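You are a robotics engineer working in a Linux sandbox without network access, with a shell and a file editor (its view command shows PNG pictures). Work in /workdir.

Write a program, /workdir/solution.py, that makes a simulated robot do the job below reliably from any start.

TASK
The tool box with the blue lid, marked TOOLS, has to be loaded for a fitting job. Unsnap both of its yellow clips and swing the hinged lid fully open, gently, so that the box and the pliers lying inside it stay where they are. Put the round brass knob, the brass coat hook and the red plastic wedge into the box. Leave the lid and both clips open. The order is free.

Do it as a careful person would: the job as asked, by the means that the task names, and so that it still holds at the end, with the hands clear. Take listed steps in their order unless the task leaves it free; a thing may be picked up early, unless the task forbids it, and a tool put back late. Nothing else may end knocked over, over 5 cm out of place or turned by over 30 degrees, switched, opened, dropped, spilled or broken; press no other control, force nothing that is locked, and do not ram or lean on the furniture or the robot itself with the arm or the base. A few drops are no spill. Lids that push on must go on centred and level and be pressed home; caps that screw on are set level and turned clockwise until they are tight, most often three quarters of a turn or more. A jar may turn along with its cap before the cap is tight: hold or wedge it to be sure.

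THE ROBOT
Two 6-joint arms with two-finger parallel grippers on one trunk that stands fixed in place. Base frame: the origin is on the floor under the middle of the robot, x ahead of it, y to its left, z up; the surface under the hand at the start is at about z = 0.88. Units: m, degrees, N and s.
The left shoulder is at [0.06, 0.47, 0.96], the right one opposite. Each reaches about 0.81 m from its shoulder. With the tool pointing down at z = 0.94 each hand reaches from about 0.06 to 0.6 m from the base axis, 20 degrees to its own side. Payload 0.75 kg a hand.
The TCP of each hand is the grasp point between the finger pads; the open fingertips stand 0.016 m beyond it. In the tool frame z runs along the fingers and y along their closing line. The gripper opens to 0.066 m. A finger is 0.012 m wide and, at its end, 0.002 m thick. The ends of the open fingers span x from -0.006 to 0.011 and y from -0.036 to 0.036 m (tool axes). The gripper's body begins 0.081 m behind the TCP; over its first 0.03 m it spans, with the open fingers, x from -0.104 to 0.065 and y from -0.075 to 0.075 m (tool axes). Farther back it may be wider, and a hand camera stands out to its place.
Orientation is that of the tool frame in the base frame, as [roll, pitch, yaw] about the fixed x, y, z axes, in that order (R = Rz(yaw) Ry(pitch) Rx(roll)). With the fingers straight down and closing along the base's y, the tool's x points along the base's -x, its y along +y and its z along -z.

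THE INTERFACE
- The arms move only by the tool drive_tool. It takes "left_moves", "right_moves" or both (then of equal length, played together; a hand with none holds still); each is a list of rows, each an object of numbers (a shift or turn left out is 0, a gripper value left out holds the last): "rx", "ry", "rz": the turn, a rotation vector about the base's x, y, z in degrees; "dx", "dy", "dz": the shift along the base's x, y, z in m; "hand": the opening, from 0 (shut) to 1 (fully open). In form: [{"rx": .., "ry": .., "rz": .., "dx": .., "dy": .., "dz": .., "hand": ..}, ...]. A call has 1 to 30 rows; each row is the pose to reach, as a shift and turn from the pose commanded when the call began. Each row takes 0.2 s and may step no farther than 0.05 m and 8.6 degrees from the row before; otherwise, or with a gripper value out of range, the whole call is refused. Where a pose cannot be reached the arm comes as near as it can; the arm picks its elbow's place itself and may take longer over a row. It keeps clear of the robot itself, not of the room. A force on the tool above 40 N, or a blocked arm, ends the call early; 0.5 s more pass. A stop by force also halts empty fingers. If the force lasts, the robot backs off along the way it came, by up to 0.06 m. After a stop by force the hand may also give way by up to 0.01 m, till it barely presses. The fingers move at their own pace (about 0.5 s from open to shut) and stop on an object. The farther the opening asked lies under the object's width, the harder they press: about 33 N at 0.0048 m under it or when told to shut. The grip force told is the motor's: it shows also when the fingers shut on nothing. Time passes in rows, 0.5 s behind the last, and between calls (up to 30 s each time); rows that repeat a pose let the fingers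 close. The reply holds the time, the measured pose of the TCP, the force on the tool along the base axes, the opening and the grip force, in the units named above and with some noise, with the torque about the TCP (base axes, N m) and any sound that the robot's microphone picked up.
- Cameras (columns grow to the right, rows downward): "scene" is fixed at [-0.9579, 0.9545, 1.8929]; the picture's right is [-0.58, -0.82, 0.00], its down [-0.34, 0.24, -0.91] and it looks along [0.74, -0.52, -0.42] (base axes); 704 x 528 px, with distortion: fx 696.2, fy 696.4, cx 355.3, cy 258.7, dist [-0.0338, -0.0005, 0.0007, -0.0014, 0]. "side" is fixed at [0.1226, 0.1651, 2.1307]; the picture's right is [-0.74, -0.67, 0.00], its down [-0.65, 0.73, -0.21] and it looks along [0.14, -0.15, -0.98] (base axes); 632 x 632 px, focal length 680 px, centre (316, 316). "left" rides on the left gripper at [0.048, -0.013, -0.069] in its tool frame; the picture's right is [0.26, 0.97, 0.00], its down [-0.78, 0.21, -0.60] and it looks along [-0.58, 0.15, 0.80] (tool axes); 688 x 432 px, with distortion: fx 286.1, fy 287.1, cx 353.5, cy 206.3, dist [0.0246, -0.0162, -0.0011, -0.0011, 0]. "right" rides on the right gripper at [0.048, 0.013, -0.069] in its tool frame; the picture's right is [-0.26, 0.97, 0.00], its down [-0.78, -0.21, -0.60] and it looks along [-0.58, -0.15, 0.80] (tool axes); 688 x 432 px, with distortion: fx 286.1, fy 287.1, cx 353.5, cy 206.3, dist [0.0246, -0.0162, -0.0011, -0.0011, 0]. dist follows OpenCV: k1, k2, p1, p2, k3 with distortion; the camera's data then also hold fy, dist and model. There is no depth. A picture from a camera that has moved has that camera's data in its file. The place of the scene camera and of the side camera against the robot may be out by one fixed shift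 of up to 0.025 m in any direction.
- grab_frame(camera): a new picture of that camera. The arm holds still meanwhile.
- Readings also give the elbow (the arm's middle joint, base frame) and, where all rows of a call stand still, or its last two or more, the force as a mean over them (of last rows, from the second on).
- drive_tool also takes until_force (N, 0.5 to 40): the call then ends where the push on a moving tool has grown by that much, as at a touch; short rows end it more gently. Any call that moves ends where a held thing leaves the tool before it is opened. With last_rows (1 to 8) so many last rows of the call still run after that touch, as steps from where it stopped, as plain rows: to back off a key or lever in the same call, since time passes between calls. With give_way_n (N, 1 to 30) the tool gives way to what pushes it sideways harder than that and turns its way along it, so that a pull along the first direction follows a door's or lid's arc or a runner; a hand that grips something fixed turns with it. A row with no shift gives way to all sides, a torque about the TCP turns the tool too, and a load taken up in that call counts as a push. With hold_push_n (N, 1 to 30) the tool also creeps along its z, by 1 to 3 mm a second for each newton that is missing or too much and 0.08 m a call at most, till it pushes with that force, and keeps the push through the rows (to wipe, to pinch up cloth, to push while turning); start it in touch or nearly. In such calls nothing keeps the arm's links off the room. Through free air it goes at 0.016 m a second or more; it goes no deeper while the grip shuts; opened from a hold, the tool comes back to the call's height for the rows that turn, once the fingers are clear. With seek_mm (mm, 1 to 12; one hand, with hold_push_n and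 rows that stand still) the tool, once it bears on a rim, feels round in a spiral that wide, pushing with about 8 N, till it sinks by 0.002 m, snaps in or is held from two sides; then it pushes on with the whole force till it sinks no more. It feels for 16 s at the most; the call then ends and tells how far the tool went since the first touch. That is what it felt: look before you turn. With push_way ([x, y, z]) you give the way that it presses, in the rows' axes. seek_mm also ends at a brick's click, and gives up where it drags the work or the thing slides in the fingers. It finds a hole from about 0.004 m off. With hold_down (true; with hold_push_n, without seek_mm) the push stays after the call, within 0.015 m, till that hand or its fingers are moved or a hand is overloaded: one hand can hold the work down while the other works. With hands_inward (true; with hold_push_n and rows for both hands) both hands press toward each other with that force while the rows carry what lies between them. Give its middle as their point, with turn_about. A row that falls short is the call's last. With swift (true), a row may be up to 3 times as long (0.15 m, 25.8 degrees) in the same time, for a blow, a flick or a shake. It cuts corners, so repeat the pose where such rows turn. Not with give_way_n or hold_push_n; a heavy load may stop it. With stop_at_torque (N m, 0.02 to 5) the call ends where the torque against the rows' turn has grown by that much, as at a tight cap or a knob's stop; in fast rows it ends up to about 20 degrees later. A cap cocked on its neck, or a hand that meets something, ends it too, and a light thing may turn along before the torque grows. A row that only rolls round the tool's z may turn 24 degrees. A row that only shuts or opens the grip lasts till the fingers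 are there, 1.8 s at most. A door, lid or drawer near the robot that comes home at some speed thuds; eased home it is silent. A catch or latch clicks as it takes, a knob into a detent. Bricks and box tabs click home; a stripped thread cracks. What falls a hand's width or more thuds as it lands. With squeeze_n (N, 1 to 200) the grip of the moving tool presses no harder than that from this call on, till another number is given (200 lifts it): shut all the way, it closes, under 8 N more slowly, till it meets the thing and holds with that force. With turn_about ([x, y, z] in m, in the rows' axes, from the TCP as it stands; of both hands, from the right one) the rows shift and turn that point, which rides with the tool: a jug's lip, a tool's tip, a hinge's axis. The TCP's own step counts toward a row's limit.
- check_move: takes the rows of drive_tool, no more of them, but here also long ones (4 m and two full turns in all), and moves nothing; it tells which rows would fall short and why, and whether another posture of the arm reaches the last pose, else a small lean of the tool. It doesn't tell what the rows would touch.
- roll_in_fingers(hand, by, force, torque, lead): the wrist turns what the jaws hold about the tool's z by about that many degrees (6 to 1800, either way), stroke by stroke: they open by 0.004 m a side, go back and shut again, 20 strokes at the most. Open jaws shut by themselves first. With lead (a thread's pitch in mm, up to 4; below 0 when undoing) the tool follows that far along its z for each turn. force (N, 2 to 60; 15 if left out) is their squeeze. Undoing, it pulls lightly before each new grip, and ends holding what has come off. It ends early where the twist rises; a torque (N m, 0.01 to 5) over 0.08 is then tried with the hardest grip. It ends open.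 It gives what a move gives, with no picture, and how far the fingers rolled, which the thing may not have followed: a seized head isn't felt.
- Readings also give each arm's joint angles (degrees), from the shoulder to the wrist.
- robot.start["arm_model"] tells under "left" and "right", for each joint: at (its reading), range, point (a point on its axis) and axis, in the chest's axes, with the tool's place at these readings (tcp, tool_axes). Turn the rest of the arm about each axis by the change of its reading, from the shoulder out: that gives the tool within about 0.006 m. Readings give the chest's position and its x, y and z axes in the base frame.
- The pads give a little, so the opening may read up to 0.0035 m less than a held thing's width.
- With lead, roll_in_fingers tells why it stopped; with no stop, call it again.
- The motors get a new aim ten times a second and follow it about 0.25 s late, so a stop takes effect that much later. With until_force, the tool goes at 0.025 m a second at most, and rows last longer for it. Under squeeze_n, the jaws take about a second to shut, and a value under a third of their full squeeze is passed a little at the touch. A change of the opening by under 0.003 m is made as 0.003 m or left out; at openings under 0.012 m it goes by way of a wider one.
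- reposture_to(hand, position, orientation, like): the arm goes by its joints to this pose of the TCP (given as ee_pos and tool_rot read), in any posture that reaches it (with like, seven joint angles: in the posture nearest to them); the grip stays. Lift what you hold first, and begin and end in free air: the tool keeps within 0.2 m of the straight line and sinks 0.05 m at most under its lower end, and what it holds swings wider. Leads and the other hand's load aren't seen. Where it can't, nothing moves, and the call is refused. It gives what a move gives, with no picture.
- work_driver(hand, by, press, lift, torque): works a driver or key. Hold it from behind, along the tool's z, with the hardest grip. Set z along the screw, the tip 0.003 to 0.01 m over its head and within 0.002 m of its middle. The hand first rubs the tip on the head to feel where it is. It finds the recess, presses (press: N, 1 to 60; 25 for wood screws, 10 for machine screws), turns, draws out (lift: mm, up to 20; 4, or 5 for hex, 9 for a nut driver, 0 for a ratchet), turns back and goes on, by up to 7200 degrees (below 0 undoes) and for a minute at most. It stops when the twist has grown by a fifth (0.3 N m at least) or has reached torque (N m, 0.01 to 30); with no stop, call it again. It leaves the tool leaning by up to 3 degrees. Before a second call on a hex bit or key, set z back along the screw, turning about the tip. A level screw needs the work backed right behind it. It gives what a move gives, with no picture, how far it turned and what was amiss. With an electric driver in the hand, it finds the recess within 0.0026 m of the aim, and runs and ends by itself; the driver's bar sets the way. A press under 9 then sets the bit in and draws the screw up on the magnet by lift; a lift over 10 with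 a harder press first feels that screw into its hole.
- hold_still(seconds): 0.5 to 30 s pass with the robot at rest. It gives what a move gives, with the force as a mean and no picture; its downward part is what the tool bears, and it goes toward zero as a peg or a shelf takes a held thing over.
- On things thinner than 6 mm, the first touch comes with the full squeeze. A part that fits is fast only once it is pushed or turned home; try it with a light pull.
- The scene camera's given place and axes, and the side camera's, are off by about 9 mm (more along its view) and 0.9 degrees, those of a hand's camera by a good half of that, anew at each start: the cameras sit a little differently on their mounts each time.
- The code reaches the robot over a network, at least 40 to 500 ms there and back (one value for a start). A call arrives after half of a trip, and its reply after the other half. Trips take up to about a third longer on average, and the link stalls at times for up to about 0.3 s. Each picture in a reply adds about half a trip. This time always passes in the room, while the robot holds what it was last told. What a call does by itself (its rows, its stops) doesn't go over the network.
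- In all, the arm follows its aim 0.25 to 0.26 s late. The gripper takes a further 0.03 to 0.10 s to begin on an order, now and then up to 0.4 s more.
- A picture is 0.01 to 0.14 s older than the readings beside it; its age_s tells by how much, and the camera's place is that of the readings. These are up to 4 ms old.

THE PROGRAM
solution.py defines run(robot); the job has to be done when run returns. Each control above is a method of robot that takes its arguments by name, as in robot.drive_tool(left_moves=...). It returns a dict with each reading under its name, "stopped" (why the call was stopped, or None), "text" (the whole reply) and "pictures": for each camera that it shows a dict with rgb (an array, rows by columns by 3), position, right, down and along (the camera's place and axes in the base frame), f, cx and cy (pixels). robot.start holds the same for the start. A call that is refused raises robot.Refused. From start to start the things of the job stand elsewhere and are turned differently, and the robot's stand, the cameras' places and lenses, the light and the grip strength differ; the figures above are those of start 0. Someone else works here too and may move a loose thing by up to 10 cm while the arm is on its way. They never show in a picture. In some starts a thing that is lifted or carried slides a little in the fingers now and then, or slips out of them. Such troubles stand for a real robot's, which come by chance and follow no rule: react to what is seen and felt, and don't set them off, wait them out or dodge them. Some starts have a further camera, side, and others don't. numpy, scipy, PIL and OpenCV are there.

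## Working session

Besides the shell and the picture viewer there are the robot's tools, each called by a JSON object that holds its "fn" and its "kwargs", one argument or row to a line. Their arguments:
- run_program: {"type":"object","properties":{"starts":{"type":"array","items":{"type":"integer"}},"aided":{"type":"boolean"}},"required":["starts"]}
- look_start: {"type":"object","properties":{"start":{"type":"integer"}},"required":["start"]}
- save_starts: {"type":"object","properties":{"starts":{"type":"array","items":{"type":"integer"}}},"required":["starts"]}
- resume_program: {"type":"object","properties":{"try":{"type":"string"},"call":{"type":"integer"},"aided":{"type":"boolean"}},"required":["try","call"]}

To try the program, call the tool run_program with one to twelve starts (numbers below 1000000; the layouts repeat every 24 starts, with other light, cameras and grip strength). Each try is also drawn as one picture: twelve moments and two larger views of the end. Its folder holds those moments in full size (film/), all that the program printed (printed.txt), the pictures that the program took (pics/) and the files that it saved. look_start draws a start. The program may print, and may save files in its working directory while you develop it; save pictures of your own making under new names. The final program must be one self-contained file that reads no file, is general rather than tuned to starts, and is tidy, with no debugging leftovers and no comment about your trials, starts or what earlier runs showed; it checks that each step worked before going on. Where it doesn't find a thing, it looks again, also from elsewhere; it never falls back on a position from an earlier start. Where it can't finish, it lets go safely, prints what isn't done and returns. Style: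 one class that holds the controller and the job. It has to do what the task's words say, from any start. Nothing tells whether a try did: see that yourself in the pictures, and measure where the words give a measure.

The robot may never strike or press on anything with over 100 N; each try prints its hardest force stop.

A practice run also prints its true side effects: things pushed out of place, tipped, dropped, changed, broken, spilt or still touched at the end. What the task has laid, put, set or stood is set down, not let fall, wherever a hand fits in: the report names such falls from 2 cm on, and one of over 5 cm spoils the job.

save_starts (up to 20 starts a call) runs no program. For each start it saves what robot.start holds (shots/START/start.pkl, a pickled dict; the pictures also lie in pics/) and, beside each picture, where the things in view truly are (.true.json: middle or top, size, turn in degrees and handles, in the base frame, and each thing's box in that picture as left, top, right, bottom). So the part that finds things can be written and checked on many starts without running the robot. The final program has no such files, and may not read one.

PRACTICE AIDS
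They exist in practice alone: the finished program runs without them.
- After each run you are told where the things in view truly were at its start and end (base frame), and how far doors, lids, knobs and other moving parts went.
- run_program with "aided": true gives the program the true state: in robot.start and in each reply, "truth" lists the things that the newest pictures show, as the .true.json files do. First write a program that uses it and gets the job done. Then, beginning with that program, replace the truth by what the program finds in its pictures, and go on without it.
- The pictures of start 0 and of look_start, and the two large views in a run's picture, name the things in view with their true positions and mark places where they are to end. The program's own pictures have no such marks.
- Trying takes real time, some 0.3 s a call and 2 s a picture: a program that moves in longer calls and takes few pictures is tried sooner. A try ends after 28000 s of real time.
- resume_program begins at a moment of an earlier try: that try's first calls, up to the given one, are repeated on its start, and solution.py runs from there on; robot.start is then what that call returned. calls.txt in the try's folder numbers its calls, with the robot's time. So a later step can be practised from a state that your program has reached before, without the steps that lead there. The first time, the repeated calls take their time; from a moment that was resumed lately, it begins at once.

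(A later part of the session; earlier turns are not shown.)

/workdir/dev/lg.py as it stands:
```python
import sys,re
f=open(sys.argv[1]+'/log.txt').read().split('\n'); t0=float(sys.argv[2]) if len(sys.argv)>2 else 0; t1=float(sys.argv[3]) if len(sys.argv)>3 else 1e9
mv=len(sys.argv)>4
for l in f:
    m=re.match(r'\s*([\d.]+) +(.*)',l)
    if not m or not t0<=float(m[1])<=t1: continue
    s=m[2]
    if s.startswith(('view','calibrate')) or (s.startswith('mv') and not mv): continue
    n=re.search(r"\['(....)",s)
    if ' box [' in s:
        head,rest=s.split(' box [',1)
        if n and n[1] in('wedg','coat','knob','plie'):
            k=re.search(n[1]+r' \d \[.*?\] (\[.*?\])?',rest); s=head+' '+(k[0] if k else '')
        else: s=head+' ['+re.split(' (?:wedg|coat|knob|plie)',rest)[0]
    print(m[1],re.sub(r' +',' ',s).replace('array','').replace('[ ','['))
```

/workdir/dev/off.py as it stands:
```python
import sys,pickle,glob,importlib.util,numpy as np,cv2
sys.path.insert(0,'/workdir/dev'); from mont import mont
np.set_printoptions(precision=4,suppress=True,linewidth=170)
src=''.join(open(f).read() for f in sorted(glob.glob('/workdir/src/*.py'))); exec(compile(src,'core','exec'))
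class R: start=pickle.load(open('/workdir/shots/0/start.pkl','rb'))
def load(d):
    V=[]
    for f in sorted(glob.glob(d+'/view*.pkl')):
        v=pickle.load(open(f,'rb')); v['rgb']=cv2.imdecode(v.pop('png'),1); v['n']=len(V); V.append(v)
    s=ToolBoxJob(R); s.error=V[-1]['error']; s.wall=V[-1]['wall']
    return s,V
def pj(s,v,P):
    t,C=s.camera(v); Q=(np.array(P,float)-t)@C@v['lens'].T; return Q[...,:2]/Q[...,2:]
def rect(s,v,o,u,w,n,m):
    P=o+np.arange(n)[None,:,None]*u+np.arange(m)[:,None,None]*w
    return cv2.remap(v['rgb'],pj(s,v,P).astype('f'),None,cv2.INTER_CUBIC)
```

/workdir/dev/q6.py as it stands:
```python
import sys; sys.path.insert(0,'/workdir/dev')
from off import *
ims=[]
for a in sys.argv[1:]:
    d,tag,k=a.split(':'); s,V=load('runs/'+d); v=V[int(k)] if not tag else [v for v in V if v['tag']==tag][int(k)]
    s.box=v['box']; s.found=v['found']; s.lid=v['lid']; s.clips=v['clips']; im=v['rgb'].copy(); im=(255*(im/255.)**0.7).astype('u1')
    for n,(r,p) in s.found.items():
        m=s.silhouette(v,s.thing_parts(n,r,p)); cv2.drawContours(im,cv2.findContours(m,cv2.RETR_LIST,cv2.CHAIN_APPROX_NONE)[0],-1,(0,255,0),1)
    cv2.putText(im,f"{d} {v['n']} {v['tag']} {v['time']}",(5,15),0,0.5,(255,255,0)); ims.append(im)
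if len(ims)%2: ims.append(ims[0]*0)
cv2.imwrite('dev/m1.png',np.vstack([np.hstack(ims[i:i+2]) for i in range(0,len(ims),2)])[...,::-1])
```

{"fn": "run_program", "kwargs": {
  "starts": [24,40,43,26,39,30,35,38],
  "aided": true
}}

```text
start 24: the program ran to its end; ended at 297 s after 159 calls; force stops 0; side effects: none; picture: runs/018_start24/film.png
truly, at the start (base frame, m): tool box left latch middle [0.291, 0.23, 1.006], turned to 0.0 degrees (shut 0.0, open 90.0); tool box right latch middle [0.291, -0.01, 1.006], turned to 0.0 degrees (shut 0.0, open 90.0); tool box lid middle [0.408, 0.11, 1.048], turned to -0.0 degrees (shut 0.0, open 100.0); cabinet knob middle [0.388, -0.169, 0.892], turned -65.0 degrees; tool box middle [0.41, 0.11, 0.96], turned -90.0 degrees; coat hook middle [0.38, 0.414, 0.887], turned -33.0 degrees; levelling wedge middle [0.348, -0.329, 0.887], turned 41.0 degrees; parts cup middle [0.37, -0.51, 0.92], turned -90.0 degrees; screw cup middle [0.37, 0.67, 0.92], turned -90.0 degrees; medium wire connector drawer middle [0.667, 0.432, 1.202], slid to 0.0 (shut 0.0, open 0.111); small metric wire connector drawer middle [0.667, -0.428, 1.1], slid to 0.0 (shut 0.0, open 0.111); medium metric fluted dowel drawer middle [0.667, 0.432, 1.1], slid to -0.0 (shut 0.0, open 0.111); small wire connector drawer middle [0.667, 0.528, 1.202], slid to 0.0 (shut 0.0, open 0.111); large metric wire connector drawer middle [0.667, -0.524, 1.1], slid to 0.0 (shut 0.0, open 0.111); small metric fluted dowel drawer middle [0.667, 0.528, 1.1], slid to 0.0 (shut 0.0, open 0.111); medium door bumper drawer middle [0.667, 0.432, 1.268], slid to 0.0 (shut 0.0, open 0.111)
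truly, at the end (base frame, m): tool box left latch middle [0.294, 0.24, 1.0], turned to 90.0 degrees (shut 0.0, open 90.0); tool box right latch middle [0.292, -0.013, 1.0], turned to 90.0 degrees (shut 0.0, open 90.0); tool box lid middle [0.542, 0.111, 1.143], turned to 100.0 degrees (shut 0.0, open 100.0); cabinet knob middle [0.473, 0.086, 0.897], turned -68.0 degrees; tool box middle [0.412, 0.112, 0.96], turned -91.0 degrees; coat hook middle [0.413, 0.247, 0.892], turned 88.0 degrees; levelling wedge middle [0.461, 0.004, 0.892], turned 80.0 degrees; pliers middle [0.404, 0.112, 0.893], turned -91.0 degrees; parts cup middle [0.37, -0.51, 0.92], turned -90.0 degrees; screw cup middle [0.37, 0.67, 0.92], turned -90.0 degrees; medium wire connector drawer middle [0.667, 0.432, 1.202], slid to 0.0 (shut 0.0, open 0.111); medium metric fluted dowel drawer middle [0.667, 0.432, 1.1], slid to -0.0 (shut 0.0, open 0.111); small wire connector drawer middle [0.667, 0.528, 1.202], slid to 0.0 (shut 0.0, open 0.111); small metric fluted dowel drawer middle [0.667, 0.528, 1.1], slid to 0.0 (shut 0.0, open 0.111); medium door bumper drawer middle [0.667, 0.432, 1.268], slid to 0.0 (shut 0.0, open 0.111); small metric wire connector drawer middle [0.667, -0.428, 1.1], slid to 0.0 (shut 0.0, open 0.111)
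truly, parts that move: tool box left latch turns from 0 (shut) to 90 (open) degrees: 0 at the start, 0 to 90 on the way, 90 at the end; tool box right latch turns from 0 (shut) to 90 (open) degrees: 0 at the start, 0 to 90 on the way, 90 at the end; tool box lid turns from 0 (shut) to 100 (open) degrees: -0 at the start, -0 to 100 on the way, 100 at the end; medium wire connector drawer slides from 0 (shut) to 111 (open) mm: 0 at the start, 0 to 0 on the way, 0 at the end; small metric wire connector drawer slides from 0 (shut) to 111 (open) mm: 0 at the start, 0 to 0 on the way, 0 at the end; medium metric fluted dowel drawer slides from 0 (shut) to 111 (open) mm: -0 at the start, -0 to -0 on the way, -0 at the end; small wire connector drawer slides from 0 (shut) to 111 (open) mm: 0 at the start, 0 to 0 on the way, 0 at the end; large metric wire connector drawer slides from 0 (shut) to 111 (open) mm: 0 at the start, 0 to 0 on the way, 0 at the end
The box is open and loaded.

start 40: the program ran to its end; ended at 310 s after 168 calls; force stops 0; side effects: none; picture: runs/018_start40/film.png
truly, at the start (base frame, m): tool box left latch middle [0.291, -0.018, 1.006], turned to 0.0 degrees (shut 0.0, open 90.0); tool box right latch middle [0.291, -0.258, 1.006], turned to 0.0 degrees (shut 0.0, open 90.0); tool box lid middle [0.408, -0.138, 1.048], turned to -0.0 degrees (shut 0.0, open 100.0); cabinet knob middle [0.268, -0.396, 0.892], turned -60.0 degrees; tool box middle [0.41, -0.138, 0.96], turned -90.0 degrees; coat hook middle [0.452, 0.236, 0.887], turned -51.0 degrees; levelling wedge middle [0.536, -0.571, 0.887], turned -173.0 degrees; screw cup middle [0.37, 0.422, 0.92], turned -90.0 degrees; parts cup middle [0.37, -0.61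, 0.92], turned -90.0 degrees; small wire connector drawer middle [0.667, 0.428, 1.202], slid to 0.0 (shut 0.0, open 0.111); tiny wire connector drawer middle [0.667, 0.524, 1.202], slid to 0.0 (shut 0.0, open 0.111); large angle bracket drawer middle [0.667, -0.432, 1.1], slid to 0.0 (shut 0.0, open 0.111); small metric fluted dowel drawer middle [0.667, 0.428, 1.1], slid to 0.0 (shut 0.0, open 0.111); tiny metric fluted dowel drawer middle [0.667, 0.524, 1.1], slid to 0.0 (shut 0.0, open 0.111); small metric wire connector drawer middle [0.667, -0.528, 1.1], slid to 0.0 (shut 0.0, open 0.111); small door bumper drawer middle [0.667, 0.428, 1.268], slid to -0.0 (shut 0.0, open 0.111)
truly, at the end (base frame, m): tool box left latch middle [0.291, -0.011, 1.0], turned to 90.0 degrees (shut 0.0, open 90.0); tool box right latch middle [0.291, -0.263, 1.0], turned to 90.0 degrees (shut 0.0, open 90.0); tool box lid middle [0.54, -0.137, 1.143], turned to 100.0 degrees (shut 0.0, open 100.0); cabinet knob middle [0.396, -0.007, 0.897], turned -27.0 degrees; tool box middle [0.41, -0.137, 0.96], turned -90.0 degrees; coat hook middle [0.457, -0.015, 0.892], turned 59.0 degrees; levelling wedge middle [0.456, -0.268, 0.892], turned 125.0 degrees; pliers middle [0.402, -0.138, 0.893], turned -90.0 degrees; screw cup middle [0.37, 0.422, 0.92], turned -90.0 degrees; parts cup middle [0.37, -0.61, 0.92], turned -90.0 degrees; small wire connector drawer middle [0.667, 0.428, 1.202], slid to 0.0 (shut 0.0, open 0.111); small metric fluted dowel drawer middle [0.667, 0.428, 1.1], slid to 0.0 (shut 0.0, open 0.111); tiny wire connector drawer middle [0.667, 0.524, 1.202], slid to 0.0 (shut 0.0, open 0.111); tiny metric fluted dowel drawer middle [0.667, 0.524, 1.1], slid to 0.0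 (shut 0.0, open 0.111); large angle bracket drawer middle [0.667, -0.432, 1.1], slid to 0.0 (shut 0.0, open 0.111); small metric wire connector drawer middle [0.667, -0.528, 1.1], slid to 0.0 (shut 0.0, open 0.111)
truly, parts that move: tool box left latch turns from 0 (shut) to 90 (open) degrees: 0 at the start, 0 to 90 on the way, 90 at the end; tool box right latch turns from 0 (shut) to 90 (open) degrees: 0 at the start, 0 to 90 on the way, 90 at the end; tool box lid turns from 0 (shut) to 100 (open) degrees: -0 at the start, -0 to 100 on the way, 100 at the end; small wire connector drawer slides from 0 (shut) to 111 (open) mm: 0 at the start, 0 to 0 on the way, 0 at the end; tiny wire connector drawer slides from 0 (shut) to 111 (open) mm: 0 at the start, 0 to 0 on the way, 0 at the end; large angle bracket drawer slides from 0 (shut) to 111 (open) mm: 0 at the start, 0 to 0 on the way, 0 at the end; small metric fluted dowel drawer slides from 0 (shut) to 111 (open) mm: 0 at the start, 0 to 0 on the way, 0 at the end; tiny metric fluted dowel drawer slides from 0 (shut) to 111 (open) mm: 0 at the start, 0 to 0 on the way, 0 at the end
The box is open and loaded.

start 43: the program ran to its end; ended at 375 s after 184 calls; force stops 0; side effects: none; picture: runs/018_start43/film.png
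truly, at the start (base frame, m): tool box left latch middle [0.341, -0.003, 1.006], turned to 0.0 degrees (shut 0.0, open 90.0); tool box right latch middle [0.341, -0.243, 1.006], turned to 0.0 degrees (shut 0.0, open 90.0); tool box lid middle [0.458, -0.123, 1.048], turned to -0.0 degrees (shut 0.0, open 100.0); cabinet knob middle [0.35, -0.401, 0.892], turned -140.0 degrees; tool box middle [0.46, -0.123, 0.96], turned -90.0 degrees; coat hook middle [0.451, 0.165, 0.887], turned -173.0 degrees; levelling wedge middle [0.487, -0.467, 0.887], turned -132.0 degrees; screw cup middle [0.42, 0.437, 0.92], turned -90.0 degrees; parts cup middle [0.42, -0.61, 0.92], turned -90.0 degrees; small wire connector drawer middle [0.717, 0.428, 1.202], slid to 0.0 (shut 0.0, open 0.111); small metric fluted dowel drawer middle [0.717, 0.428, 1.1], slid to 0.0 (shut 0.0, open 0.111); tiny wire connector drawer middle [0.717, 0.524, 1.202], slid to 0.0 (shut 0.0, open 0.111); large angle bracket drawer middle [0.717, -0.432, 1.1], slid to 0.0 (shut 0.0, open 0.111); tiny metric fluted dowel drawer middle [0.717, 0.524, 1.1], slid to 0.0 (shut 0.0, open 0.111); small metric wire connector drawer middle [0.717, -0.528, 1.1], slid to 0.0 (shut 0.0, open 0.111); small door bumper drawer middle [0.717, 0.428, 1.268], slid to -0.0 (shut 0.0, open 0.111)
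truly, at the end (base frame, m): tool box left latch middle [0.342, -0.002, 1.0], turned to 90.0 degrees (shut 0.0, open 90.0); tool box right latch middle [0.345, -0.254, 1.0], turned to 90.0 degrees (shut 0.0, open 90.0); tool box lid middle [0.593, -0.125, 1.143], turned to 100.0 degrees (shut 0.0, open 100.0); cabinet knob middle [0.499, -0.24, 0.897], turned 73.0 degrees; tool box middle [0.463, -0.127, 0.96], turned -89.0 degrees; coat hook middle [0.46, 0.006, 0.892], turned -90.0 degrees; levelling wedge middle [0.428, -0.247, 0.892], turned 120.0 degrees; pliers middle [0.455, -0.128, 0.893], turned -89.0 degrees; screw cup middle [0.42, 0.437, 0.92], turned -90.0 degrees; parts cup middle [0.42, -0.61, 0.92], turned -90.0 degrees; small wire connector drawer middle [0.717, 0.428, 1.202], slid to 0.0 (shut 0.0, open 0.111); tiny wire connector drawer middle [0.717, 0.524, 1.202], slid to 0.0 (shut 0.0, open 0.111); large angle bracket drawer middle [0.717, -0.432, 1.1], slid to 0.0 (shut 0.0, open 0.111); small metric fluted dowel drawer middle [0.717, 0.428, 1.1], slid to 0.0 (shut 0.0, open 0.111); tiny metric fluted dowel drawer middle [0.717, 0.524, 1.1], slid to 0.0 (shut 0.0, open 0.111); small metric wire connector drawer middle [0.717, -0.528, 1.1], slid to 0.0 (shut 0.0, open 0.111)
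truly, parts that move: tool box left latch turns from 0 (shut) to 90 (open) degrees: 0 at the start, 0 to 90 on the way, 90 at the end; tool box right latch turns from 0 (shut) to 90 (open) degrees: 0 at the start, 0 to 90 on the way, 90 at the end; tool box lid turns from 0 (shut) to 100 (open) degrees: -0 at the start, -0 to 100 on the way, 100 at the end; small wire connector drawer slides from 0 (shut) to 111 (open) mm: 0 at the start, 0 to 0 on the way, 0 at the end; small metric fluted dowel drawer slides from 0 (shut) to 111 (open) mm: 0 at the start, 0 to 0 on the way, 0 at the end; tiny wire connector drawer slides from 0 (shut) to 111 (open) mm: 0 at the start, 0 to 0 on the way, 0 at the end; large angle bracket drawer slides from 0 (shut) to 111 (open) mm: 0 at the start, 0 to 0 on the way, 0 at the end; tiny metric fluted dowel drawer slides from 0 (shut) to 111 (open) mm: 0 at the start, 0 to 0 on the way, 0 at the end
The box is open and loaded.

start 26: the program ran to its end; ended at 334 s after 156 calls; force stops 0; side effects: none; picture: runs/018_start26/film.png
truly, at the start (base frame, m): tool box left latch middle [0.291, -0.003, 1.006], turned to 0.0 degrees (shut 0.0, open 90.0); tool box right latch middle [0.291, -0.243, 1.006], turned to 0.0 degrees (shut 0.0, open 90.0); tool box lid middle [0.408, -0.123, 1.048], turned to -0.0 degrees (shut 0.0, open 100.0); cabinet knob middle [0.431, -0.408, 0.892], turned -166.0 degrees; tool box middle [0.41, -0.123, 0.96], turned -90.0 degrees; coat hook middle [0.4, 0.314, 0.887], turned 138.0 degrees; levelling wedge middle [0.514, -0.553, 0.887], turned -16.0 degrees; screw cup middle [0.37, 0.437, 0.92], turned -90.0 degrees; parts cup middle [0.37, -0.61, 0.92], turned -90.0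 degrees; small wire connector drawer middle [0.667, 0.428, 1.202], slid to 0.0 (shut 0.0, open 0.111); tiny wire connector drawer middle [0.667, 0.524, 1.202], slid to 0.0 (shut 0.0, open 0.111); large angle bracket drawer middle [0.667, -0.432, 1.1], slid to 0.0 (shut 0.0, open 0.111); small metric fluted dowel drawer middle [0.667, 0.428, 1.1], slid to 0.0 (shut 0.0, open 0.111); tiny metric fluted dowel drawer middle [0.667, 0.524, 1.1], slid to 0.0 (shut 0.0, open 0.111); small metric wire connector drawer middle [0.667, -0.528, 1.1], slid to 0.0 (shut 0.0, open 0.111); large metric shelf pin middle [0.618, -0.425, 0.959], turned 95.0 degrees
truly, at the end (base frame, m): tool box left latch middle [0.292, 0.002, 1.0], turned to 90.0 degrees (shut 0.0, open 90.0); tool box right latch middle [0.294, -0.25, 1.0], turned to 90.0 degrees (shut 0.0, open 90.0); tool box lid middle [0.542, -0.123, 1.143], turned to 100.0 degrees (shut 0.0, open 100.0); cabinet knob middle [0.431, -0.252, 0.897], turned 51.0 degrees; tool box middle [0.412, -0.124, 0.96], turned -90.0 degrees; coat hook middle [0.47, -0.007, 0.892], turned 59.0 degrees; levelling wedge middle [0.363, 0.009, 0.892], turned 128.0 degrees; pliers middle [0.404, -0.125, 0.893], turned -90.0 degrees; screw cup middle [0.37, 0.437, 0.92], turned -90.0 degrees; parts cup middle [0.37, -0.61, 0.92], turned -90.0 degrees; large angle bracket drawer middle [0.667, -0.432, 1.1], slid to 0.0 (shut 0.0, open 0.111); small metric wire connector drawer middle [0.667, -0.528, 1.1], slid to 0.0 (shut 0.0, open 0.111); large metric shelf pin middle [0.618, -0.425, 0.959], turned 95.0 degrees; small wire connector drawer middle [0.667, 0.428, 1.202], slid to 0.0 (shut 0.0, open 0.111); tiny wire connector drawer middle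 [0.667, 0.524, 1.202], slid to 0.0 (shut 0.0, open 0.111); small metric fluted dowel drawer middle [0.667, 0.428, 1.1], slid to 0.0 (shut 0.0, open 0.111)
truly, parts that move: tool box left latch turns from 0 (shut) to 90 (open) degrees: 0 at the start, 0 to 90 on the way, 90 at the end; tool box right latch turns from 0 (shut) to 90 (open) degrees: 0 at the start, 0 to 90 on the way, 90 at the end; tool box lid turns from 0 (shut) to 100 (open) degrees: -0 at the start, -0 to 100 on the way, 100 at the end; small wire connector drawer slides from 0 (shut) to 111 (open) mm: 0 at the start, 0 to 0 on the way, 0 at the end; tiny wire connector drawer slides from 0 (shut) to 111 (open) mm: 0 at the start, 0 to 0 on the way, 0 at the end; large angle bracket drawer slides from 0 (shut) to 111 (open) mm: 0 at the start, 0 to 0 on the way, 0 at the end; small metric fluted dowel drawer slides from 0 (shut) to 111 (open) mm: 0 at the start, 0 to 0 on the way, 0 at the end; tiny metric fluted dowel drawer slides from 0 (shut) to 111 (open) mm: 0 at the start, 0 to 0 on the way, 0 at the end
The box is open and loaded.

start 39: the program ran to its end; ended at 288 s after 157 calls; force stops 0; side effects: none; picture: runs/018_start39/film.png
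truly, at the start (base frame, m): tool box left latch middle [0.291, 0.209, 1.006], turned to 0.0 degrees (shut 0.0, open 90.0); tool box right latch middle [0.291, -0.031, 1.006], turned to 0.0 degrees (shut 0.0, open 90.0); tool box lid middle [0.408, 0.089, 1.048], turned to -0.0 degrees (shut 0.0, open 100.0); cabinet knob middle [0.4, -0.189, 0.892], turned -77.0 degrees; tool box middle [0.41, 0.089, 0.96], turned -90.0 degrees; coat hook middle [0.304, 0.416, 0.887], turned 167.0 degrees; levelling wedge middle [0.392, -0.322, 0.887], turned 162.0 degrees; parts cup middle [0.37, -0.51, 0.92], turned -90.0 degrees; screw cup middle [0.37, 0.649, 0.92], turned -90.0 degrees; large angle bracket middle [0.635, -0.315, 1.102], turned 9.0 degrees; medium wire connector drawer middle [0.667, 0.432, 1.202], slid to 0.0 (shut 0.0, open 0.111); medium metric fluted dowel drawer middle [0.667, 0.432, 1.1], slid to -0.0 (shut 0.0, open 0.111); small wire connector drawer middle [0.667, 0.528, 1.202], slid to 0.0 (shut 0.0, open 0.111); small metric wire connector drawer middle [0.667, -0.428, 1.1], slid to 0.0 (shut 0.0, open 0.111); small metric fluted dowel drawer middle [0.667, 0.528, 1.1], slid to 0.0 (shut 0.0, open 0.111); large metric wire connector drawer middle [0.667, -0.524, 1.1], slid to 0.0 (shut 0.0, open 0.111)
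truly, at the end (base frame, m): tool box left latch middle [0.291, 0.214, 1.0], turned to 90.0 degrees (shut 0.0, open 90.0); tool box right latch middle [0.292, -0.039, 1.0], turned to 90.0 degrees (shut 0.0, open 90.0); tool box lid middle [0.54, 0.088, 1.143], turned to 99.6 degrees (shut 0.0, open 100.0); cabinet knob middle [0.471, 0.05, 0.897], turned -121.0 degrees; tool box middle [0.41, 0.088, 0.96], turned -90.0 degrees; coat hook middle [0.407, 0.221, 0.892], turned 87.0 degrees; levelling wedge middle [0.462, -0.023, 0.892], turned 78.0 degrees; pliers middle [0.403, 0.087, 0.893], turned -90.0 degrees; parts cup middle [0.37, -0.51, 0.92], turned -90.0 degrees; screw cup middle [0.37, 0.649, 0.92], turned -90.0 degrees; medium wire connector drawer middle [0.667, 0.432, 1.202], slid to 0.0 (shut 0.0, open 0.111); large angle bracket middle [0.635, -0.315, 1.102], turned 9.0 degrees; medium metric fluted dowel drawer middle [0.667, 0.432, 1.1], slid to -0.0 (shut 0.0, open 0.111); small wire connector drawer middle [0.667, 0.528, 1.202], slid to 0.0 (shut 0.0, open 0.111); small metric fluted dowel drawer middle [0.667, 0.528, 1.1], slid to 0.0 (shut 0.0, open 0.111); small metric wire connector drawer middle [0.667, -0.428, 1.1], slid to 0.0 (shut 0.0, open 0.111)
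truly, parts that move: tool box left latch turns from 0 (shut) to 90 (open) degrees: 0 at the start, 0 to 90 on the way, 90 at the end; tool box right latch turns from 0 (shut) to 90 (open) degrees: 0 at the start, 0 to 90 on the way, 90 at the end; tool box lid turns from 0 (shut) to 100 (open) degrees: -0 at the start, -0 to 99.6 on the way, 99.6 at the end; medium wire connector drawer slides from 0 (shut) to 111 (open) mm: 0 at the start, 0 to 0 on the way, 0 at the end; medium metric fluted dowel drawer slides from 0 (shut) to 111 (open) mm: -0 at the start, -0 to -0 on the way, -0 at the end; small wire connector drawer slides from 0 (shut) to 111 (open) mm: 0 at the start, 0 to 0 on the way, 0 at the end; small metric wire connector drawer slides from 0 (shut) to 111 (open) mm: 0 at the start, 0 to 0 on the way, 0 at the end; small metric fluted dowel drawer slides from 0 (shut) to 111 (open) mm: 0 at the start, 0 to 0 on the way, 0 at the end
The box is open and loaded.

start 30: the program ran to its end; ended at 299 s after 153 calls; force stops 0; side effects: none; picture: runs/018_start30/film.png
truly, at the start (base frame, m): tool box left latch middle [0.291, 0.063, 1.006], turned to 0.0 degrees (shut 0.0, open 90.0); tool box right latch middle [0.291, -0.177, 1.006], turned to 0.0 degrees (shut 0.0, open 90.0); tool box lid middle [0.408, -0.057, 1.048], turned to -0.0 degrees (shut 0.0, open 100.0); cabinet knob middle [0.35, -0.367, 0.892], turned 28.0 degrees; tool box middle [0.41, -0.057, 0.96], turned -90.0 degrees; coat hook middle [0.327, 0.283, 0.887], turned 98.0 degrees; levelling wedge middle [0.45, -0.431, 0.887], turned 102.0 degrees; screw cup middle [0.37, 0.503, 0.92], turned -90.0 degrees; parts cup middle [0.37, -0.56, 0.92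], turned -90.0 degrees; large angle bracket middle [0.635, -0.365, 1.102], turned 9.0 degrees; small wire connector drawer middle [0.667, 0.478, 1.202], slid to 0.0 (shut 0.0, open 0.111); small metric fluted dowel drawer middle [0.667, 0.478, 1.1], slid to 0.0 (shut 0.0, open 0.111); small metric wire connector drawer middle [0.667, -0.478, 1.1], slid to 0.0 (shut 0.0, open 0.111); medium wire connector drawer middle [0.667, 0.382, 1.202], slid to 0.0 (shut 0.0, open 0.111); tiny wire connector drawer middle [0.667, 0.574, 1.202], slid to 0.0 (shut 0.0, open 0.111); large angle bracket drawer middle [0.667, -0.382, 1.1], slid to 0.0 (shut 0.0, open 0.111)
truly, at the end (base frame, m): tool box left latch middle [0.292, 0.069, 1.0], turned to 90.0 degrees (shut 0.0, open 90.0); tool box right latch middle [0.292, -0.184, 1.0], turned to 90.0 degrees (shut 0.0, open 90.0); tool box lid middle [0.541, -0.057, 1.143], turned to 100.0 degrees (shut 0.0, open 100.0); cabinet knob middle [0.39, 0.067, 0.897], turned 18.0 degrees; tool box middle [0.411, -0.057, 0.96], turned -90.0 degrees; coat hook middle [0.456, 0.069, 0.892], turned -128.0 degrees; levelling wedge middle [0.452, -0.19, 0.892], turned -52.0 degrees; pliers middle [0.403, -0.058, 0.893], turned -90.0 degrees; screw cup middle [0.37, 0.503, 0.92], turned -90.0 degrees; parts cup middle [0.37, -0.56, 0.92], turned -90.0 degrees; large angle bracket middle [0.635, -0.365, 1.102], turned 9.0 degrees; small metric wire connector drawer middle [0.667, -0.478, 1.1], slid to 0.0 (shut 0.0, open 0.111); small wire connector drawer middle [0.667, 0.478, 1.202], slid to 0.0 (shut 0.0, open 0.111); small metric fluted dowel drawer middle [0.667, 0.478, 1.1], slid to 0.0 (shut 0.0, open 0.111); large angle bracket drawer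 middle [0.667, -0.382, 1.1], slid to 0.0 (shut 0.0, open 0.111); medium wire connector drawer middle [0.667, 0.382, 1.202], slid to 0.0 (shut 0.0, open 0.111)
truly, parts that move: tool box left latch turns from 0 (shut) to 90 (open) degrees: 0 at the start, 0 to 90 on the way, 90 at the end; tool box right latch turns from 0 (shut) to 90 (open) degrees: 0 at the start, 0 to 90 on the way, 90 at the end; tool box lid turns from 0 (shut) to 100 (open) degrees: -0 at the start, -0 to 100 on the way, 100 at the end; small wire connector drawer slides from 0 (shut) to 111 (open) mm: 0 at the start, 0 to 0 on the way, 0 at the end; small metric fluted dowel drawer slides from 0 (shut) to 111 (open) mm: 0 at the start, 0 to 0 on the way, 0 at the end; small metric wire connector drawer slides from 0 (shut) to 111 (open) mm: 0 at the start, 0 to 0 on the way, 0 at the end; medium wire connector drawer slides from 0 (shut) to 111 (open) mm: 0 at the start, 0 to 0 on the way, 0 at the end; tiny wire connector drawer slides from 0 (shut) to 111 (open) mm: 0 at the start, 0 to 0 on the way, 0 at the end
The box is open and loaded.

start 35: the program ran to its end; ended at 282 s after 154 calls; force stops 0; side effects: none; picture: runs/018_start35/film.png
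truly, at the start (base frame, m): tool box left latch middle [0.291, 0.021, 1.006], turned to 0.0 degrees (shut 0.0, open 90.0); tool box right latch middle [0.291, -0.219, 1.006], turned to 0.0 degrees (shut 0.0, open 90.0); tool box lid middle [0.408, -0.099, 1.048], turned to -0.0 degrees (shut 0.0, open 100.0); cabinet knob middle [0.281, -0.378, 0.892], turned -134.0 degrees; tool box middle [0.41, -0.099, 0.96], turned -90.0 degrees; coat hook middle [0.323, 0.25, 0.887], turned 140.0 degrees; levelling wedge middle [0.338, -0.505, 0.887], turned 7.0 degrees; screw cup middle [0.37, 0.461, 0.92], turned -90.0 degrees; parts cup middle [0.37, -0.61, 0.92], turned -90.0 degrees; small wire connector drawer middle [0.667, 0.428, 1.202], slid to 0.0 (shut 0.0, open 0.111); small metric fluted dowel drawer middle [0.667, 0.428, 1.1], slid to 0.0 (shut 0.0, open 0.111); tiny wire connector drawer middle [0.667, 0.524, 1.202], slid to 0.0 (shut 0.0, open 0.111); large angle bracket drawer middle [0.667, -0.432, 1.1], slid to 0.0 (shut 0.0, open 0.111); tiny metric fluted dowel drawer middle [0.667, 0.524, 1.1], slid to 0.0 (shut 0.0, open 0.111); small metric wire connector drawer middle [0.667, -0.528, 1.1], slid to 0.0 (shut 0.0, open 0.111); small inch hex nut middle [0.644, 0.427, 1.324], turned 78.0 degrees
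truly, at the end (base frame, m): tool box left latch middle [0.292, 0.028, 1.0], turned to 90.0 degrees (shut 0.0, open 90.0); tool box right latch middle [0.293, -0.224, 1.0], turned to 90.0 degrees (shut 0.0, open 90.0); tool box lid middle [0.542, -0.098, 1.143], turned to 100.0 degrees (shut 0.0, open 100.0); cabinet knob middle [0.381, -0.23, 0.897], turned 8.0 degrees; tool box middle [0.411, -0.098, 0.96], turned -90.0 degrees; coat hook middle [0.411, 0.037, 0.892], turned 132.0 degrees; levelling wedge middle [0.454, -0.231, 0.892], turned -53.0 degrees; pliers middle [0.404, -0.099, 0.893], turned -90.0 degrees; screw cup middle [0.37, 0.461, 0.92], turned -90.0 degrees; parts cup middle [0.37, -0.61, 0.92], turned -90.0 degrees; large angle bracket drawer middle [0.667, -0.432, 1.1], slid to 0.0 (shut 0.0, open 0.111); small metric wire connector drawer middle [0.667, -0.528, 1.1], slid to 0.0 (shut 0.0, open 0.111); small wire connector drawer middle [0.667, 0.428, 1.202], slid to 0.0 (shut 0.0, open 0.111); tiny wire connector drawer middle [0.667, 0.524, 1.202], slid to 0.0 (shut 0.0, open 0.111); small metric fluted dowel drawer middle [0.667, 0.428, 1.1], slid to 0.0 (shut 0.0, open 0.111); tiny metric fluted dowel drawer middle [0.667, 0.524, 1.1], slid to 0.0 (shut 0.0, open 0.111)
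truly, parts that move: tool box left latch turns from 0 (shut) to 90 (open) degrees: 0 at the start, 0 to 90 on the way, 90 at the end; tool box right latch turns from 0 (shut) to 90 (open) degrees: 0 at the start, 0 to 90 on the way, 90 at the end; tool box lid turns from 0 (shut) to 100 (open) degrees: -0 at the start, -0 to 100 on the way, 100 at the end; small wire connector drawer slides from 0 (shut) to 111 (open) mm: 0 at the start, 0 to 0 on the way, 0 at the end; small metric fluted dowel drawer slides from 0 (shut) to 111 (open) mm: 0 at the start, 0 to 0 on the way, 0 at the end; tiny wire connector drawer slides from 0 (shut) to 111 (open) mm: 0 at the start, 0 to 0 on the way, 0 at the end; large angle bracket drawer slides from 0 (shut) to 111 (open) mm: 0 at the start, 0 to 0 on the way, 0 at the end; tiny metric fluted dowel drawer slides from 0 (shut) to 111 (open) mm: 0 at the start, 0 to 0 on the way, 0 at the end
The box is open and loaded.

start 38: the program ran to its end; ended at 316 s after 157 calls; force stops 0; side effects: none; picture: runs/018_start38/film.png
truly, at the start (base frame, m): tool box left latch middle [0.291, 0.059, 1.006], turned to 0.0 degrees (shut 0.0, open 90.0); tool box right latch middle [0.291, -0.181, 1.006], turned to 0.0 degrees (shut 0.0, open 90.0); tool box lid middle [0.408, -0.061, 1.048], turned to -0.0 degrees (shut 0.0, open 100.0); cabinet knob middle [0.327, -0.348, 0.892], turned 36.0 degrees; tool box middle [0.41, -0.061, 0.96], turned -90.0 degrees; coat hook middle [0.416, 0.363, 0.887], turned 57.0 degrees; levelling wedge middle [0.426, -0.391, 0.887], turned 136.0 degrees; screw cup middle [0.37, 0.499, 0.92], turned -90.0 degrees; parts cup middle [0.37, -0.56, 0.92], turned -90.0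 degrees; large angle bracket middle [0.635, -0.365, 1.102], turned 9.0 degrees; small wire connector drawer middle [0.667, 0.478, 1.202], slid to 0.0 (shut 0.0, open 0.111); small metric wire connector drawer middle [0.667, -0.478, 1.1], slid to 0.0 (shut 0.0, open 0.111); small metric fluted dowel drawer middle [0.667, 0.478, 1.1], slid to 0.0 (shut 0.0, open 0.111); medium wire connector drawer middle [0.667, 0.382, 1.202], slid to 0.0 (shut 0.0, open 0.111); large angle bracket drawer middle [0.667, -0.382, 1.1], slid to 0.0 (shut 0.0, open 0.111); medium metric fluted dowel drawer middle [0.667, 0.382, 1.1], slid to -0.0 (shut 0.0, open 0.111)
truly, at the end (base frame, m): tool box left latch middle [0.291, 0.063, 1.0], turned to 90.0 degrees (shut 0.0, open 90.0); tool box right latch middle [0.293, -0.189, 1.0], turned to 90.0 degrees (shut 0.0, open 90.0); tool box lid middle [0.542, -0.061, 1.143], turned to 100.0 degrees (shut 0.0, open 100.0); cabinet knob middle [0.375, 0.054, 0.897], turned 43.0 degrees; tool box middle [0.411, -0.062, 0.96], turned -90.0 degrees; coat hook middle [0.434, 0.086, 0.892], turned 83.0 degrees; levelling wedge middle [0.378, -0.187, 0.892], turned -63.0 degrees; pliers middle [0.403, -0.063, 0.893], turned -90.0 degrees; screw cup middle [0.37, 0.499, 0.92], turned -90.0 degrees; parts cup middle [0.37, -0.56, 0.92], turned -90.0 degrees; large angle bracket middle [0.635, -0.365, 1.102], turned 9.0 degrees; small metric wire connector drawer middle [0.667, -0.478, 1.1], slid to 0.0 (shut 0.0, open 0.111); large angle bracket drawer middle [0.667, -0.382, 1.1], slid to 0.0 (shut 0.0, open 0.111); small wire connector drawer middle [0.667, 0.478, 1.202], slid to 0.0 (shut 0.0, open 0.111); large metric wire connector drawer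 middle [0.667, -0.574, 1.1], slid to 0.0 (shut 0.0, open 0.111); small metric door bumper drawer middle [0.667, -0.478, 1.034], slid to 0.0 (shut 0.0, open 0.111)
truly, parts that move: tool box left latch turns from 0 (shut) to 90 (open) degrees: 0 at the start, 0 to 90 on the way, 90 at the end; tool box right latch turns from 0 (shut) to 90 (open) degrees: 0 at the start, 0 to 90 on the way, 90 at the end; tool box lid turns from 0 (shut) to 100 (open) degrees: -0 at the start, -0 to 100 on the way, 100 at the end; small wire connector drawer slides from 0 (shut) to 111 (open) mm: 0 at the start, 0 to 0 on the way, 0 at the end; small metric wire connector drawer slides from 0 (shut) to 111 (open) mm: 0 at the start, 0 to 0 on the way, 0 at the end; small metric fluted dowel drawer slides from 0 (shut) to 111 (open) mm: 0 at the start, 0 to 0 on the way, 0 at the end; medium wire connector drawer slides from 0 (shut) to 111 (open) mm: 0 at the start, 0 to 0 on the way, 0 at the end; large angle bracket drawer slides from 0 (shut) to 111 (open) mm: 0 at the start, 0 to 0 on the way, 0 at the end
Trying again, as a move was stopped in row 4 (left hand): the held thing left the tool; the commanded pose is now the measured one.
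The box is open and loaded.
```

```bash
cd /workdir; python3 dev/lg.py runs/018_start38 130 900 | grep -vE "recognise|landing" | cut -c1-200 | head -50; echo; grep -n "left the tool" runs/018_start38/log.txt | head -2 | cut -c1-60
```

```text
149.2 inspect_lid ['right'] [0.407 -0.063 -0.007] [-4, -1, 0] ang [89, 89, 101] [90.0, 90.0, 100.0]
149.2 open_lid [] [0.407 -0.063 -0.007] [-4, -1, 0] ang [89, 89, 101] [90.0, 90.0, 100.0]
153.1 locate ['pliers'] plie 0 [0.409 -0.065] [6, -2, 2]
159.8 locate ['coat hook'] coat 0 [0.414 0.362] [-2, -1, -1]
176.4 track ['left', 'coat hook'] True ('coat hook', 0, (0.85), (1.0)) [0.407 -0.063 -0.007] [-4, -1, 0] ang [89, 89, 101] [90.0, 90.0, 100.0]
179.2 track ['left', 'coat hook'] True ('coat hook', 0, (0.88), (1.0)) [0.407 -0.063 -0.007] [-4, -1, 0] ang [89, 89, 101] [90.0, 90.0, 100.0]
182.9 take ['coat hook'] coat 0 [0.414 0.361] [-2, -2, 0]
193.0 put_in ['coat hook'] RAISED RuntimeError('a move was stopped in row 4 (left hand): the held thing left the tool; the commanded pose is now the measured one')
200.6 let_go [] [0.407 -0.063 -0.007] [-4, -1, 0] ang [89, 89, 101] [90.0, 90.0, 100.0]
202.7 MOVED coat hook [0.416, 0.363, 0.887] [0.434, 0.086, 0.892] tilt 0
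202.7 locate ['coat hook'] coat 0 [0.427 0.083] [-7, -3, 2]
202.7 stow ['coat hook'] coat 0 [0.427 0.083] [-7, -3, 2]
210.7 locate ['wedge'] wedg 0 [0.422 -0.394] [-4, -3, -180]
226.8 track ['right', 'wedge'] True ('wedge', 0, (0.92), (1.0)) [0.407 -0.063 -0.007] [-4, -1, 0] ang [89, 89, 101] [90.0, 90.0, 100.0]
231.9 track ['right', 'wedge'] True ('wedge', 0, (0.9), (1.0)) [0.407 -0.063 -0.007] [-4, -1, 0] ang [89, 89, 101] [90.0, 90.0, 100.0]
235.8 take ['wedge'] wedg 0 [0.422 -0.395] [-4, -4, 180]
260.5 MOVED levelling wedge [0.426, -0.391, 0.887] [0.378, -0.187, 0.892] tilt 0
260.5 track ['right', 'wedge'] True ('wedge', 0, (0.96), (0.5)) [0.407 -0.063 -0.007] [-4, -1, 0] ang [89, 89, 101] [90.0, 90.0, 100.0]
260.5 put_in ['wedge'] True wedg 0 [0.373 -0.188] [-5, -1, -180]
260.5 stow ['wedge'] wedg 0 [0.373 -0.188] [-5, -1, -180]
264.1 locate ['knob'] knob 0 [0.322 -0.35 ] [-5, -2, -38]
279.6 track ['right', 'knob'] True ('knob', 0, (0.91), (1.0)) [0.407 -0.063 -0.007] [-4, -1, 0] ang [89, 89, 101] [90.0, 90.0, 100.0]
282.4 track ['right', 'knob'] True ('knob', 0, (0.9), (1.0)) [0.407 -0.063 -0.007] [-4, -1, 0] ang [89, 89, 101] [90.0, 90.0, 100.0]
285.8 take ['knob'] knob 0 [0.322 -0.352] [-5, -4, -38]
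310.4 MOVED cabinet knob [0.327, -0.348, 0.892] [0.375, 0.054, 0.897] tilt 0
310.4 track ['right', 'knob'] True ('knob', 0, (0.93), (0.98)) [0.407 -0.063 -0.007] [-4, -1, 0] ang [89, 89, 101] [90.0, 90.0, 100.0]
310.4 put_in ['knob'] True knob 0 [0.374 0.051] [-1, -3, -39]
310.4 stow ['knob'] knob 0 [0.374 0.051] [-1, -3, -39]
315.9 END [0.407 -0.063 -0.007] [-4, -1, 0] ang [89, 89, 101] [90.0, 90.0, 100.0]

101: 193.0       mv l put_in [0.4328 0.0516 0.9134] err [0. 
102: 193.0 put_in ['coat hook'] RAISED RuntimeError('a move 
```

```bash
cd /workdir && for k in 24 40 43 26 39 30 35; do echo == $k; python3 dev/lg.py runs/018_start$k 0 9000 | grep -E "^[0-9.]+ (shift |put_in|open_lid|open_clip|.*RAISED|track.*False)" | cut -c1-130; done
```

```text
== 24
86.2 open_clip [1] [0.405 0.114 0.002] [-5, 4, 0] ang [90, 0, 0] [90.0, 0.0, -0.0]
116.9 open_clip [-1] [0.405 0.117 -0.007] [-6, 5, 0] ang [90, 89, 0] [90.0, 90.0, -0.0]
148.4 open_lid [] [0.405 0.114 0.002] [-7, 2, 1] ang [90, 89, 99] [90.0, 90.0, 100.0]
195.5 put_in ['wedge'] True wedg 0 [0.455 0.011] [-6, 7, 1]
239.9 put_in ['knob'] True knob 0 [0.464 0.091] [-9, 5, 59]
293.9 put_in ['coat hook'] True coat 0 [0.402 0.25 ] [-11, 3, 2]
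== 40
83.7 open_clip [1] [0.415 -0.13 0.017] [5, 8, 1] ang [90, 0, 0] [90.0, 0.0, -0.0]
111.2 open_clip [-1] [0.413 -0.131 0.004] [3, 6, 0] ang [90, 90, 0] [90.0, 90.0, -0.0]
132.5 open_lid [] [0.413 -0.131 0.017] [3, 6, 1] ang [90, 90, 101] [90.0, 90.0, 100.0]
190.8 put_in ['coat hook'] True coat 0 [0.454 -0.007] [-3, 8, 2]
224.0 shift ['wedge'] wedg 0 [0.507 -0.527] [-29, 44, 1]
266.1 put_in ['wedge'] True wedg 0 [0.463 -0.263] [7, 5, 1]
306.4 put_in ['knob'] True knob 0 [0.395 0.001] [-1, 8, 65]
== 43
91.2 open_clip [1] [0.457 -0.126 0.035] [-5, 2, 1] ang [88, 0, 0] [90.0, 0.0, -0.0]
123.3 open_clip [-1] [0.457 -0.124 0.022] [-6, 3, 0] ang [88, 90, 0] [90.0, 90.0, -0.0]
149.5 open_lid [] [0.456 -0.124 0.022] [-7, 3, 0] ang [88, 90, 102] [90.0, 90.0, 100.0]
214.3 shift ['coat hook'] coat 0 [0.331 0.202] [-120, 37, 47]
273.0 put_in ['coat hook'] True coat 0 [0.457 0.01 ] [-3, 4, 0]
327.9 put_in ['wedge'] True wedg 0 [0.425 -0.248] [-3, -1, 1]
371.7 put_in ['knob'] True knob 0 [0.494 -0.237] [-5, 3, 133]
== 26
103.5 open_clip [1] [0.412 -0.122 0.002] [2, 2, 0] ang [89, 0, 0] [90.0, 0.0, -0.0]
137.1 open_clip [-1] [0.409 -0.124 -0.004] [-2, -1, 0] ang [89, 90, 0] [90.0, 90.0, -0.0]
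164.2 open_lid [] [0.41 -0.124 -0.005] [-2, 0, 0] ang [89, 90, 101] [90.0, 90.0, 100.0]
217.0 put_in ['coat hook'] True coat 0 [0.467 -0.009] [-3, -2, 1]
280.2 put_in ['wedge'] True wedg 0 [0.359 0.012] [-4, 3, 2]
329.3 put_in ['knob'] True knob 0 [0.43 -0.254] [-1, -2, 171]
== 39
82.9 open_clip [1] [0.41 0.092 0.026] [0, 4, 2] ang [90, 0, 0] [90.0, 0.0, -0.0]
110.5 open_clip [-1] [0.407 0.09 0.015] [-3, 2, 1] ang [90, 89, 0] [90.0, 90.0, -0.0]
140.4 open_lid [] [0.409 0.091 0.014] [-1, 3, 1] ang [90, 89, 104] [90.0, 90.0, 99.6]
193.8 track ['right', 'wedge'] False ('wedge', 0, (0.0), (0.0)) [0.409 0.091 0.014] [-1, 3, 1] ang [90, 89, 104] [90.0, 90.0, 99.6
193.8 put_in ['wedge'] False wedg 0 [0.464 -0.018] [2, 5, 3]
242.7 put_in ['knob'] True knob 0 [0.469 0.052] [-2, 2, 113]
284.4 put_in ['coat hook'] True coat 0 [0.404 0.221] [-3, 0, 3]
== 30
86.8 open_clip [1] [0.417 -0.055 0.002] [7, 2, 0] ang [89, 0, 0] [90.0, 0.0, -0.0]
114.3 open_clip [-1] [0.417 -0.058 -0.004] [7, -1, 0] ang [89, 89, 0] [90.0, 90.0, -0.0]
136.8 open_lid [] [0.417 -0.057 -0.001] [6, 0, 0] ang [89, 89, 98] [90.0, 90.0, 100.0]
197.0 put_in ['coat hook'] True coat 0 [0.465 0.067] [9, -2, 1]
249.8 put_in ['wedge'] True wedg 0 [0.457 -0.189] [5, 1, 0]
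293.5 put_in ['knob'] True knob 0 [0.395 0.069] [5, 2, 2]
== 35
83.9 open_clip [1] [0.412 -0.101 0.013] [2, -3, 1] ang [90, 0, 0] [90.0, 0.0, -0.0]
112.4 open_clip [-1] [0.409 -0.1 -0. ] [-1, -2, 0] ang [90, 90, 0] [90.0, 90.0, -0.0]
137.3 open_lid [] [0.41 -0.101 0.001] [-1, -3, 0] ang [90, 90, 99] [90.0, 90.0, 100.0]
183.7 track ['left', 'coat hook'] False ('coat hook', 0, (0.68), (0.02)) [0.41 -0.101 0.001] [-1, -3, 0] ang [90, 90, 99] [90.0, 9
183.7 put_in ['coat hook'] False coat 0 [0.41 0.027] [-1, -10, 1]
234.4 put_in ['wedge'] True wedg 0 [0.454 -0.236] [0, -5, 0]
274.9 track ['right', 'knob'] False ('knob', 0, (0.0), (0.0)) [0.41 -0.101 0.001] [-1, -3, 0] ang [90, 90, 99] [90.0, 90.0, 100.0]
274.9 put_in ['knob'] False knob 0 [0.383 -0.231] [2, -1, 133]
```

```bash
cd /workdir && python3 dev/lg.py runs/018_start38 176 204 1 | cut -c1-175; python3 dev/lg.py runs/018_start38 150 176 | grep landing; python3 dev/q6.py 018_start38:track:1 018_start38:locate:2
```

```text
176.4 mv l take [0.4042 0.341 0.9403] err [-0.3 -0.4 -0.2] F [1.6, -0.3, 6.2] w 0.066 q [-29, 5, 109, 16, 66, 89] 
176.4 track ['left', 'coat hook'] True ('coat hook', 0, (0.85), (1.0)) [0.407 -0.063 -0.007] [-4, -1, 0] ang [89, 89, 101] [90.0, 90.0, 100.0]
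178.2 mv l take [0.4089 0.3464 0.9158] err [0.9 -0.4 1.4] F [2.0, -1.3, 7.6] w 0.066 q [-27, 7, 111, 17, 61, 88] 
179.2 mv l take [0.4085 0.3477 0.9136] err [0.5 0.9 -0.8] F [2.3, 0.2, 7.6] w 0.066 q [-27, 7, 112, 17, 61, 87] 
179.2 track ['left', 'coat hook'] True ('coat hook', 0, (0.88), (1.0)) [0.407 -0.063 -0.007] [-4, -1, 0] ang [89, 89, 101] [90.0, 90.0, 100.0]
181.2 mv l take [0.4093 0.3509 0.8968] err [-0.9 0.3 -0.2] F [1.7, -2.5, 6.5] w 0.066 q [-27, 9, 113, 18, 58, 87] 
182.9 mv l take [0.4093 0.3511 0.8961] err [-0.9 0.5 -0.9] F [-0.4, -1.1, 6.5] w 0.0456 q [-27, 9, 113, 18, 57, 87] 
182.9 take ['coat hook'] coat 0 [0.414 0.361] [-2, -2, 0]
184.7 mv l put_in [0.4028 0.3395 0.9341] err [-1. -1.4 -6.4] F [-0.1, 1.3, -11.3] w 0.0456 q [-29, 6, 109, 16, 65, 87] 
188.1 mv l put_in [0.3852 0.0234 1.0956] err [-1.4 0.2 -2. ] F [-14.6, 25.2, -16.7] w 0.0456 q [-61, 33, 37, 21, 94, 60] 
190.9 mv l put_in [0.426 0.045 0.9503] err [-0.5 -1.1 -4.8] F [14.7, -23.3, 4.2] w 0.0456 q [-55, 45, 42, 17, 92, 64] 
193.0 mv l put_in [0.4328 0.0516 0.9134] err [0. 0. 0.] F [2.8, -4.2, 0.9] w 0.0 q [-54, 45, 49, 17, 85, 63] ['stopped in row 4 (left hand): the held thing left the tool; the 
193.0 put_in ['coat hook'] RAISED RuntimeError('a move was stopped in row 4 (left hand): the held thing left the tool; the commanded pose is now the measured one')
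194.6 mv l let_go [0.4328 0.0517 0.9133] err [0. 0.1 -0.1] F [3.5, -3.9, 0.4] w 0.012 q [-54, 45, 49, 17, 85, 63] 
196.2 mv l let_go [0.4327 0.0517 0.9132] err [-0.1 0.1 -0.2] F [2.8, -3.3, 1.8] w 0.024 q [-54, 45, 49, 17, 85, 63] 
198.4 mv l let_go [0.4092 0.0356 1.011 ] err [0.9 -0.3 2.1] F [-13.4, 21.5, -8.0] w 0.024 q [-57, 50, 21, 18, 107, 67] 
200.6 mv l let_go [0.409 0.0357 1.0075] err [0.7 -0.3 -1.4] F [-8.4, 14.0, -8.4] w 0.066 q [-57, 50, 22, 18, 107, 67] 
200.6 let_go [] [0.407 -0.063 -0.007] [-4, -1, 0] ang [89, 89, 101] [90.0, 90.0, 100.0]
202.7 mv l locate [0.4252 0.0724 1.0121] err [1.3 -0.1 -13.6] F [-1.2, 0.0, -9.7] w 0.066 q [-50, 47, 26, 7, 109, 34] 
202.7 MOVED coat hook [0.416, 0.363, 0.887] [0.434, 0.086, 0.892] tilt 0
202.7 recognise ['coat hook'] 0 ('coat hook', 0, (0.58), (1.0)) 
202.7 locate ['coat hook'] coat 0 [0.427 0.083] [-7, -3, 2]
202.7 stow ['coat hook'] coat 0 [0.427 0.083] [-7, -3, 2]
159.8 landing ['coat hook'] price 0.37 left hold 0.10 tilt 15 w 0.045 (([-0.0059, 0.0832]), ([240., 0., 9., 16.])) 5.1s
159.8 landing ['coat hook'] price 0.99 left hold 0.07 tilt -10 w 0.045 (([0.0022, 0.0935]), ([-50., 11., 10., 17.])) 5.0s
```

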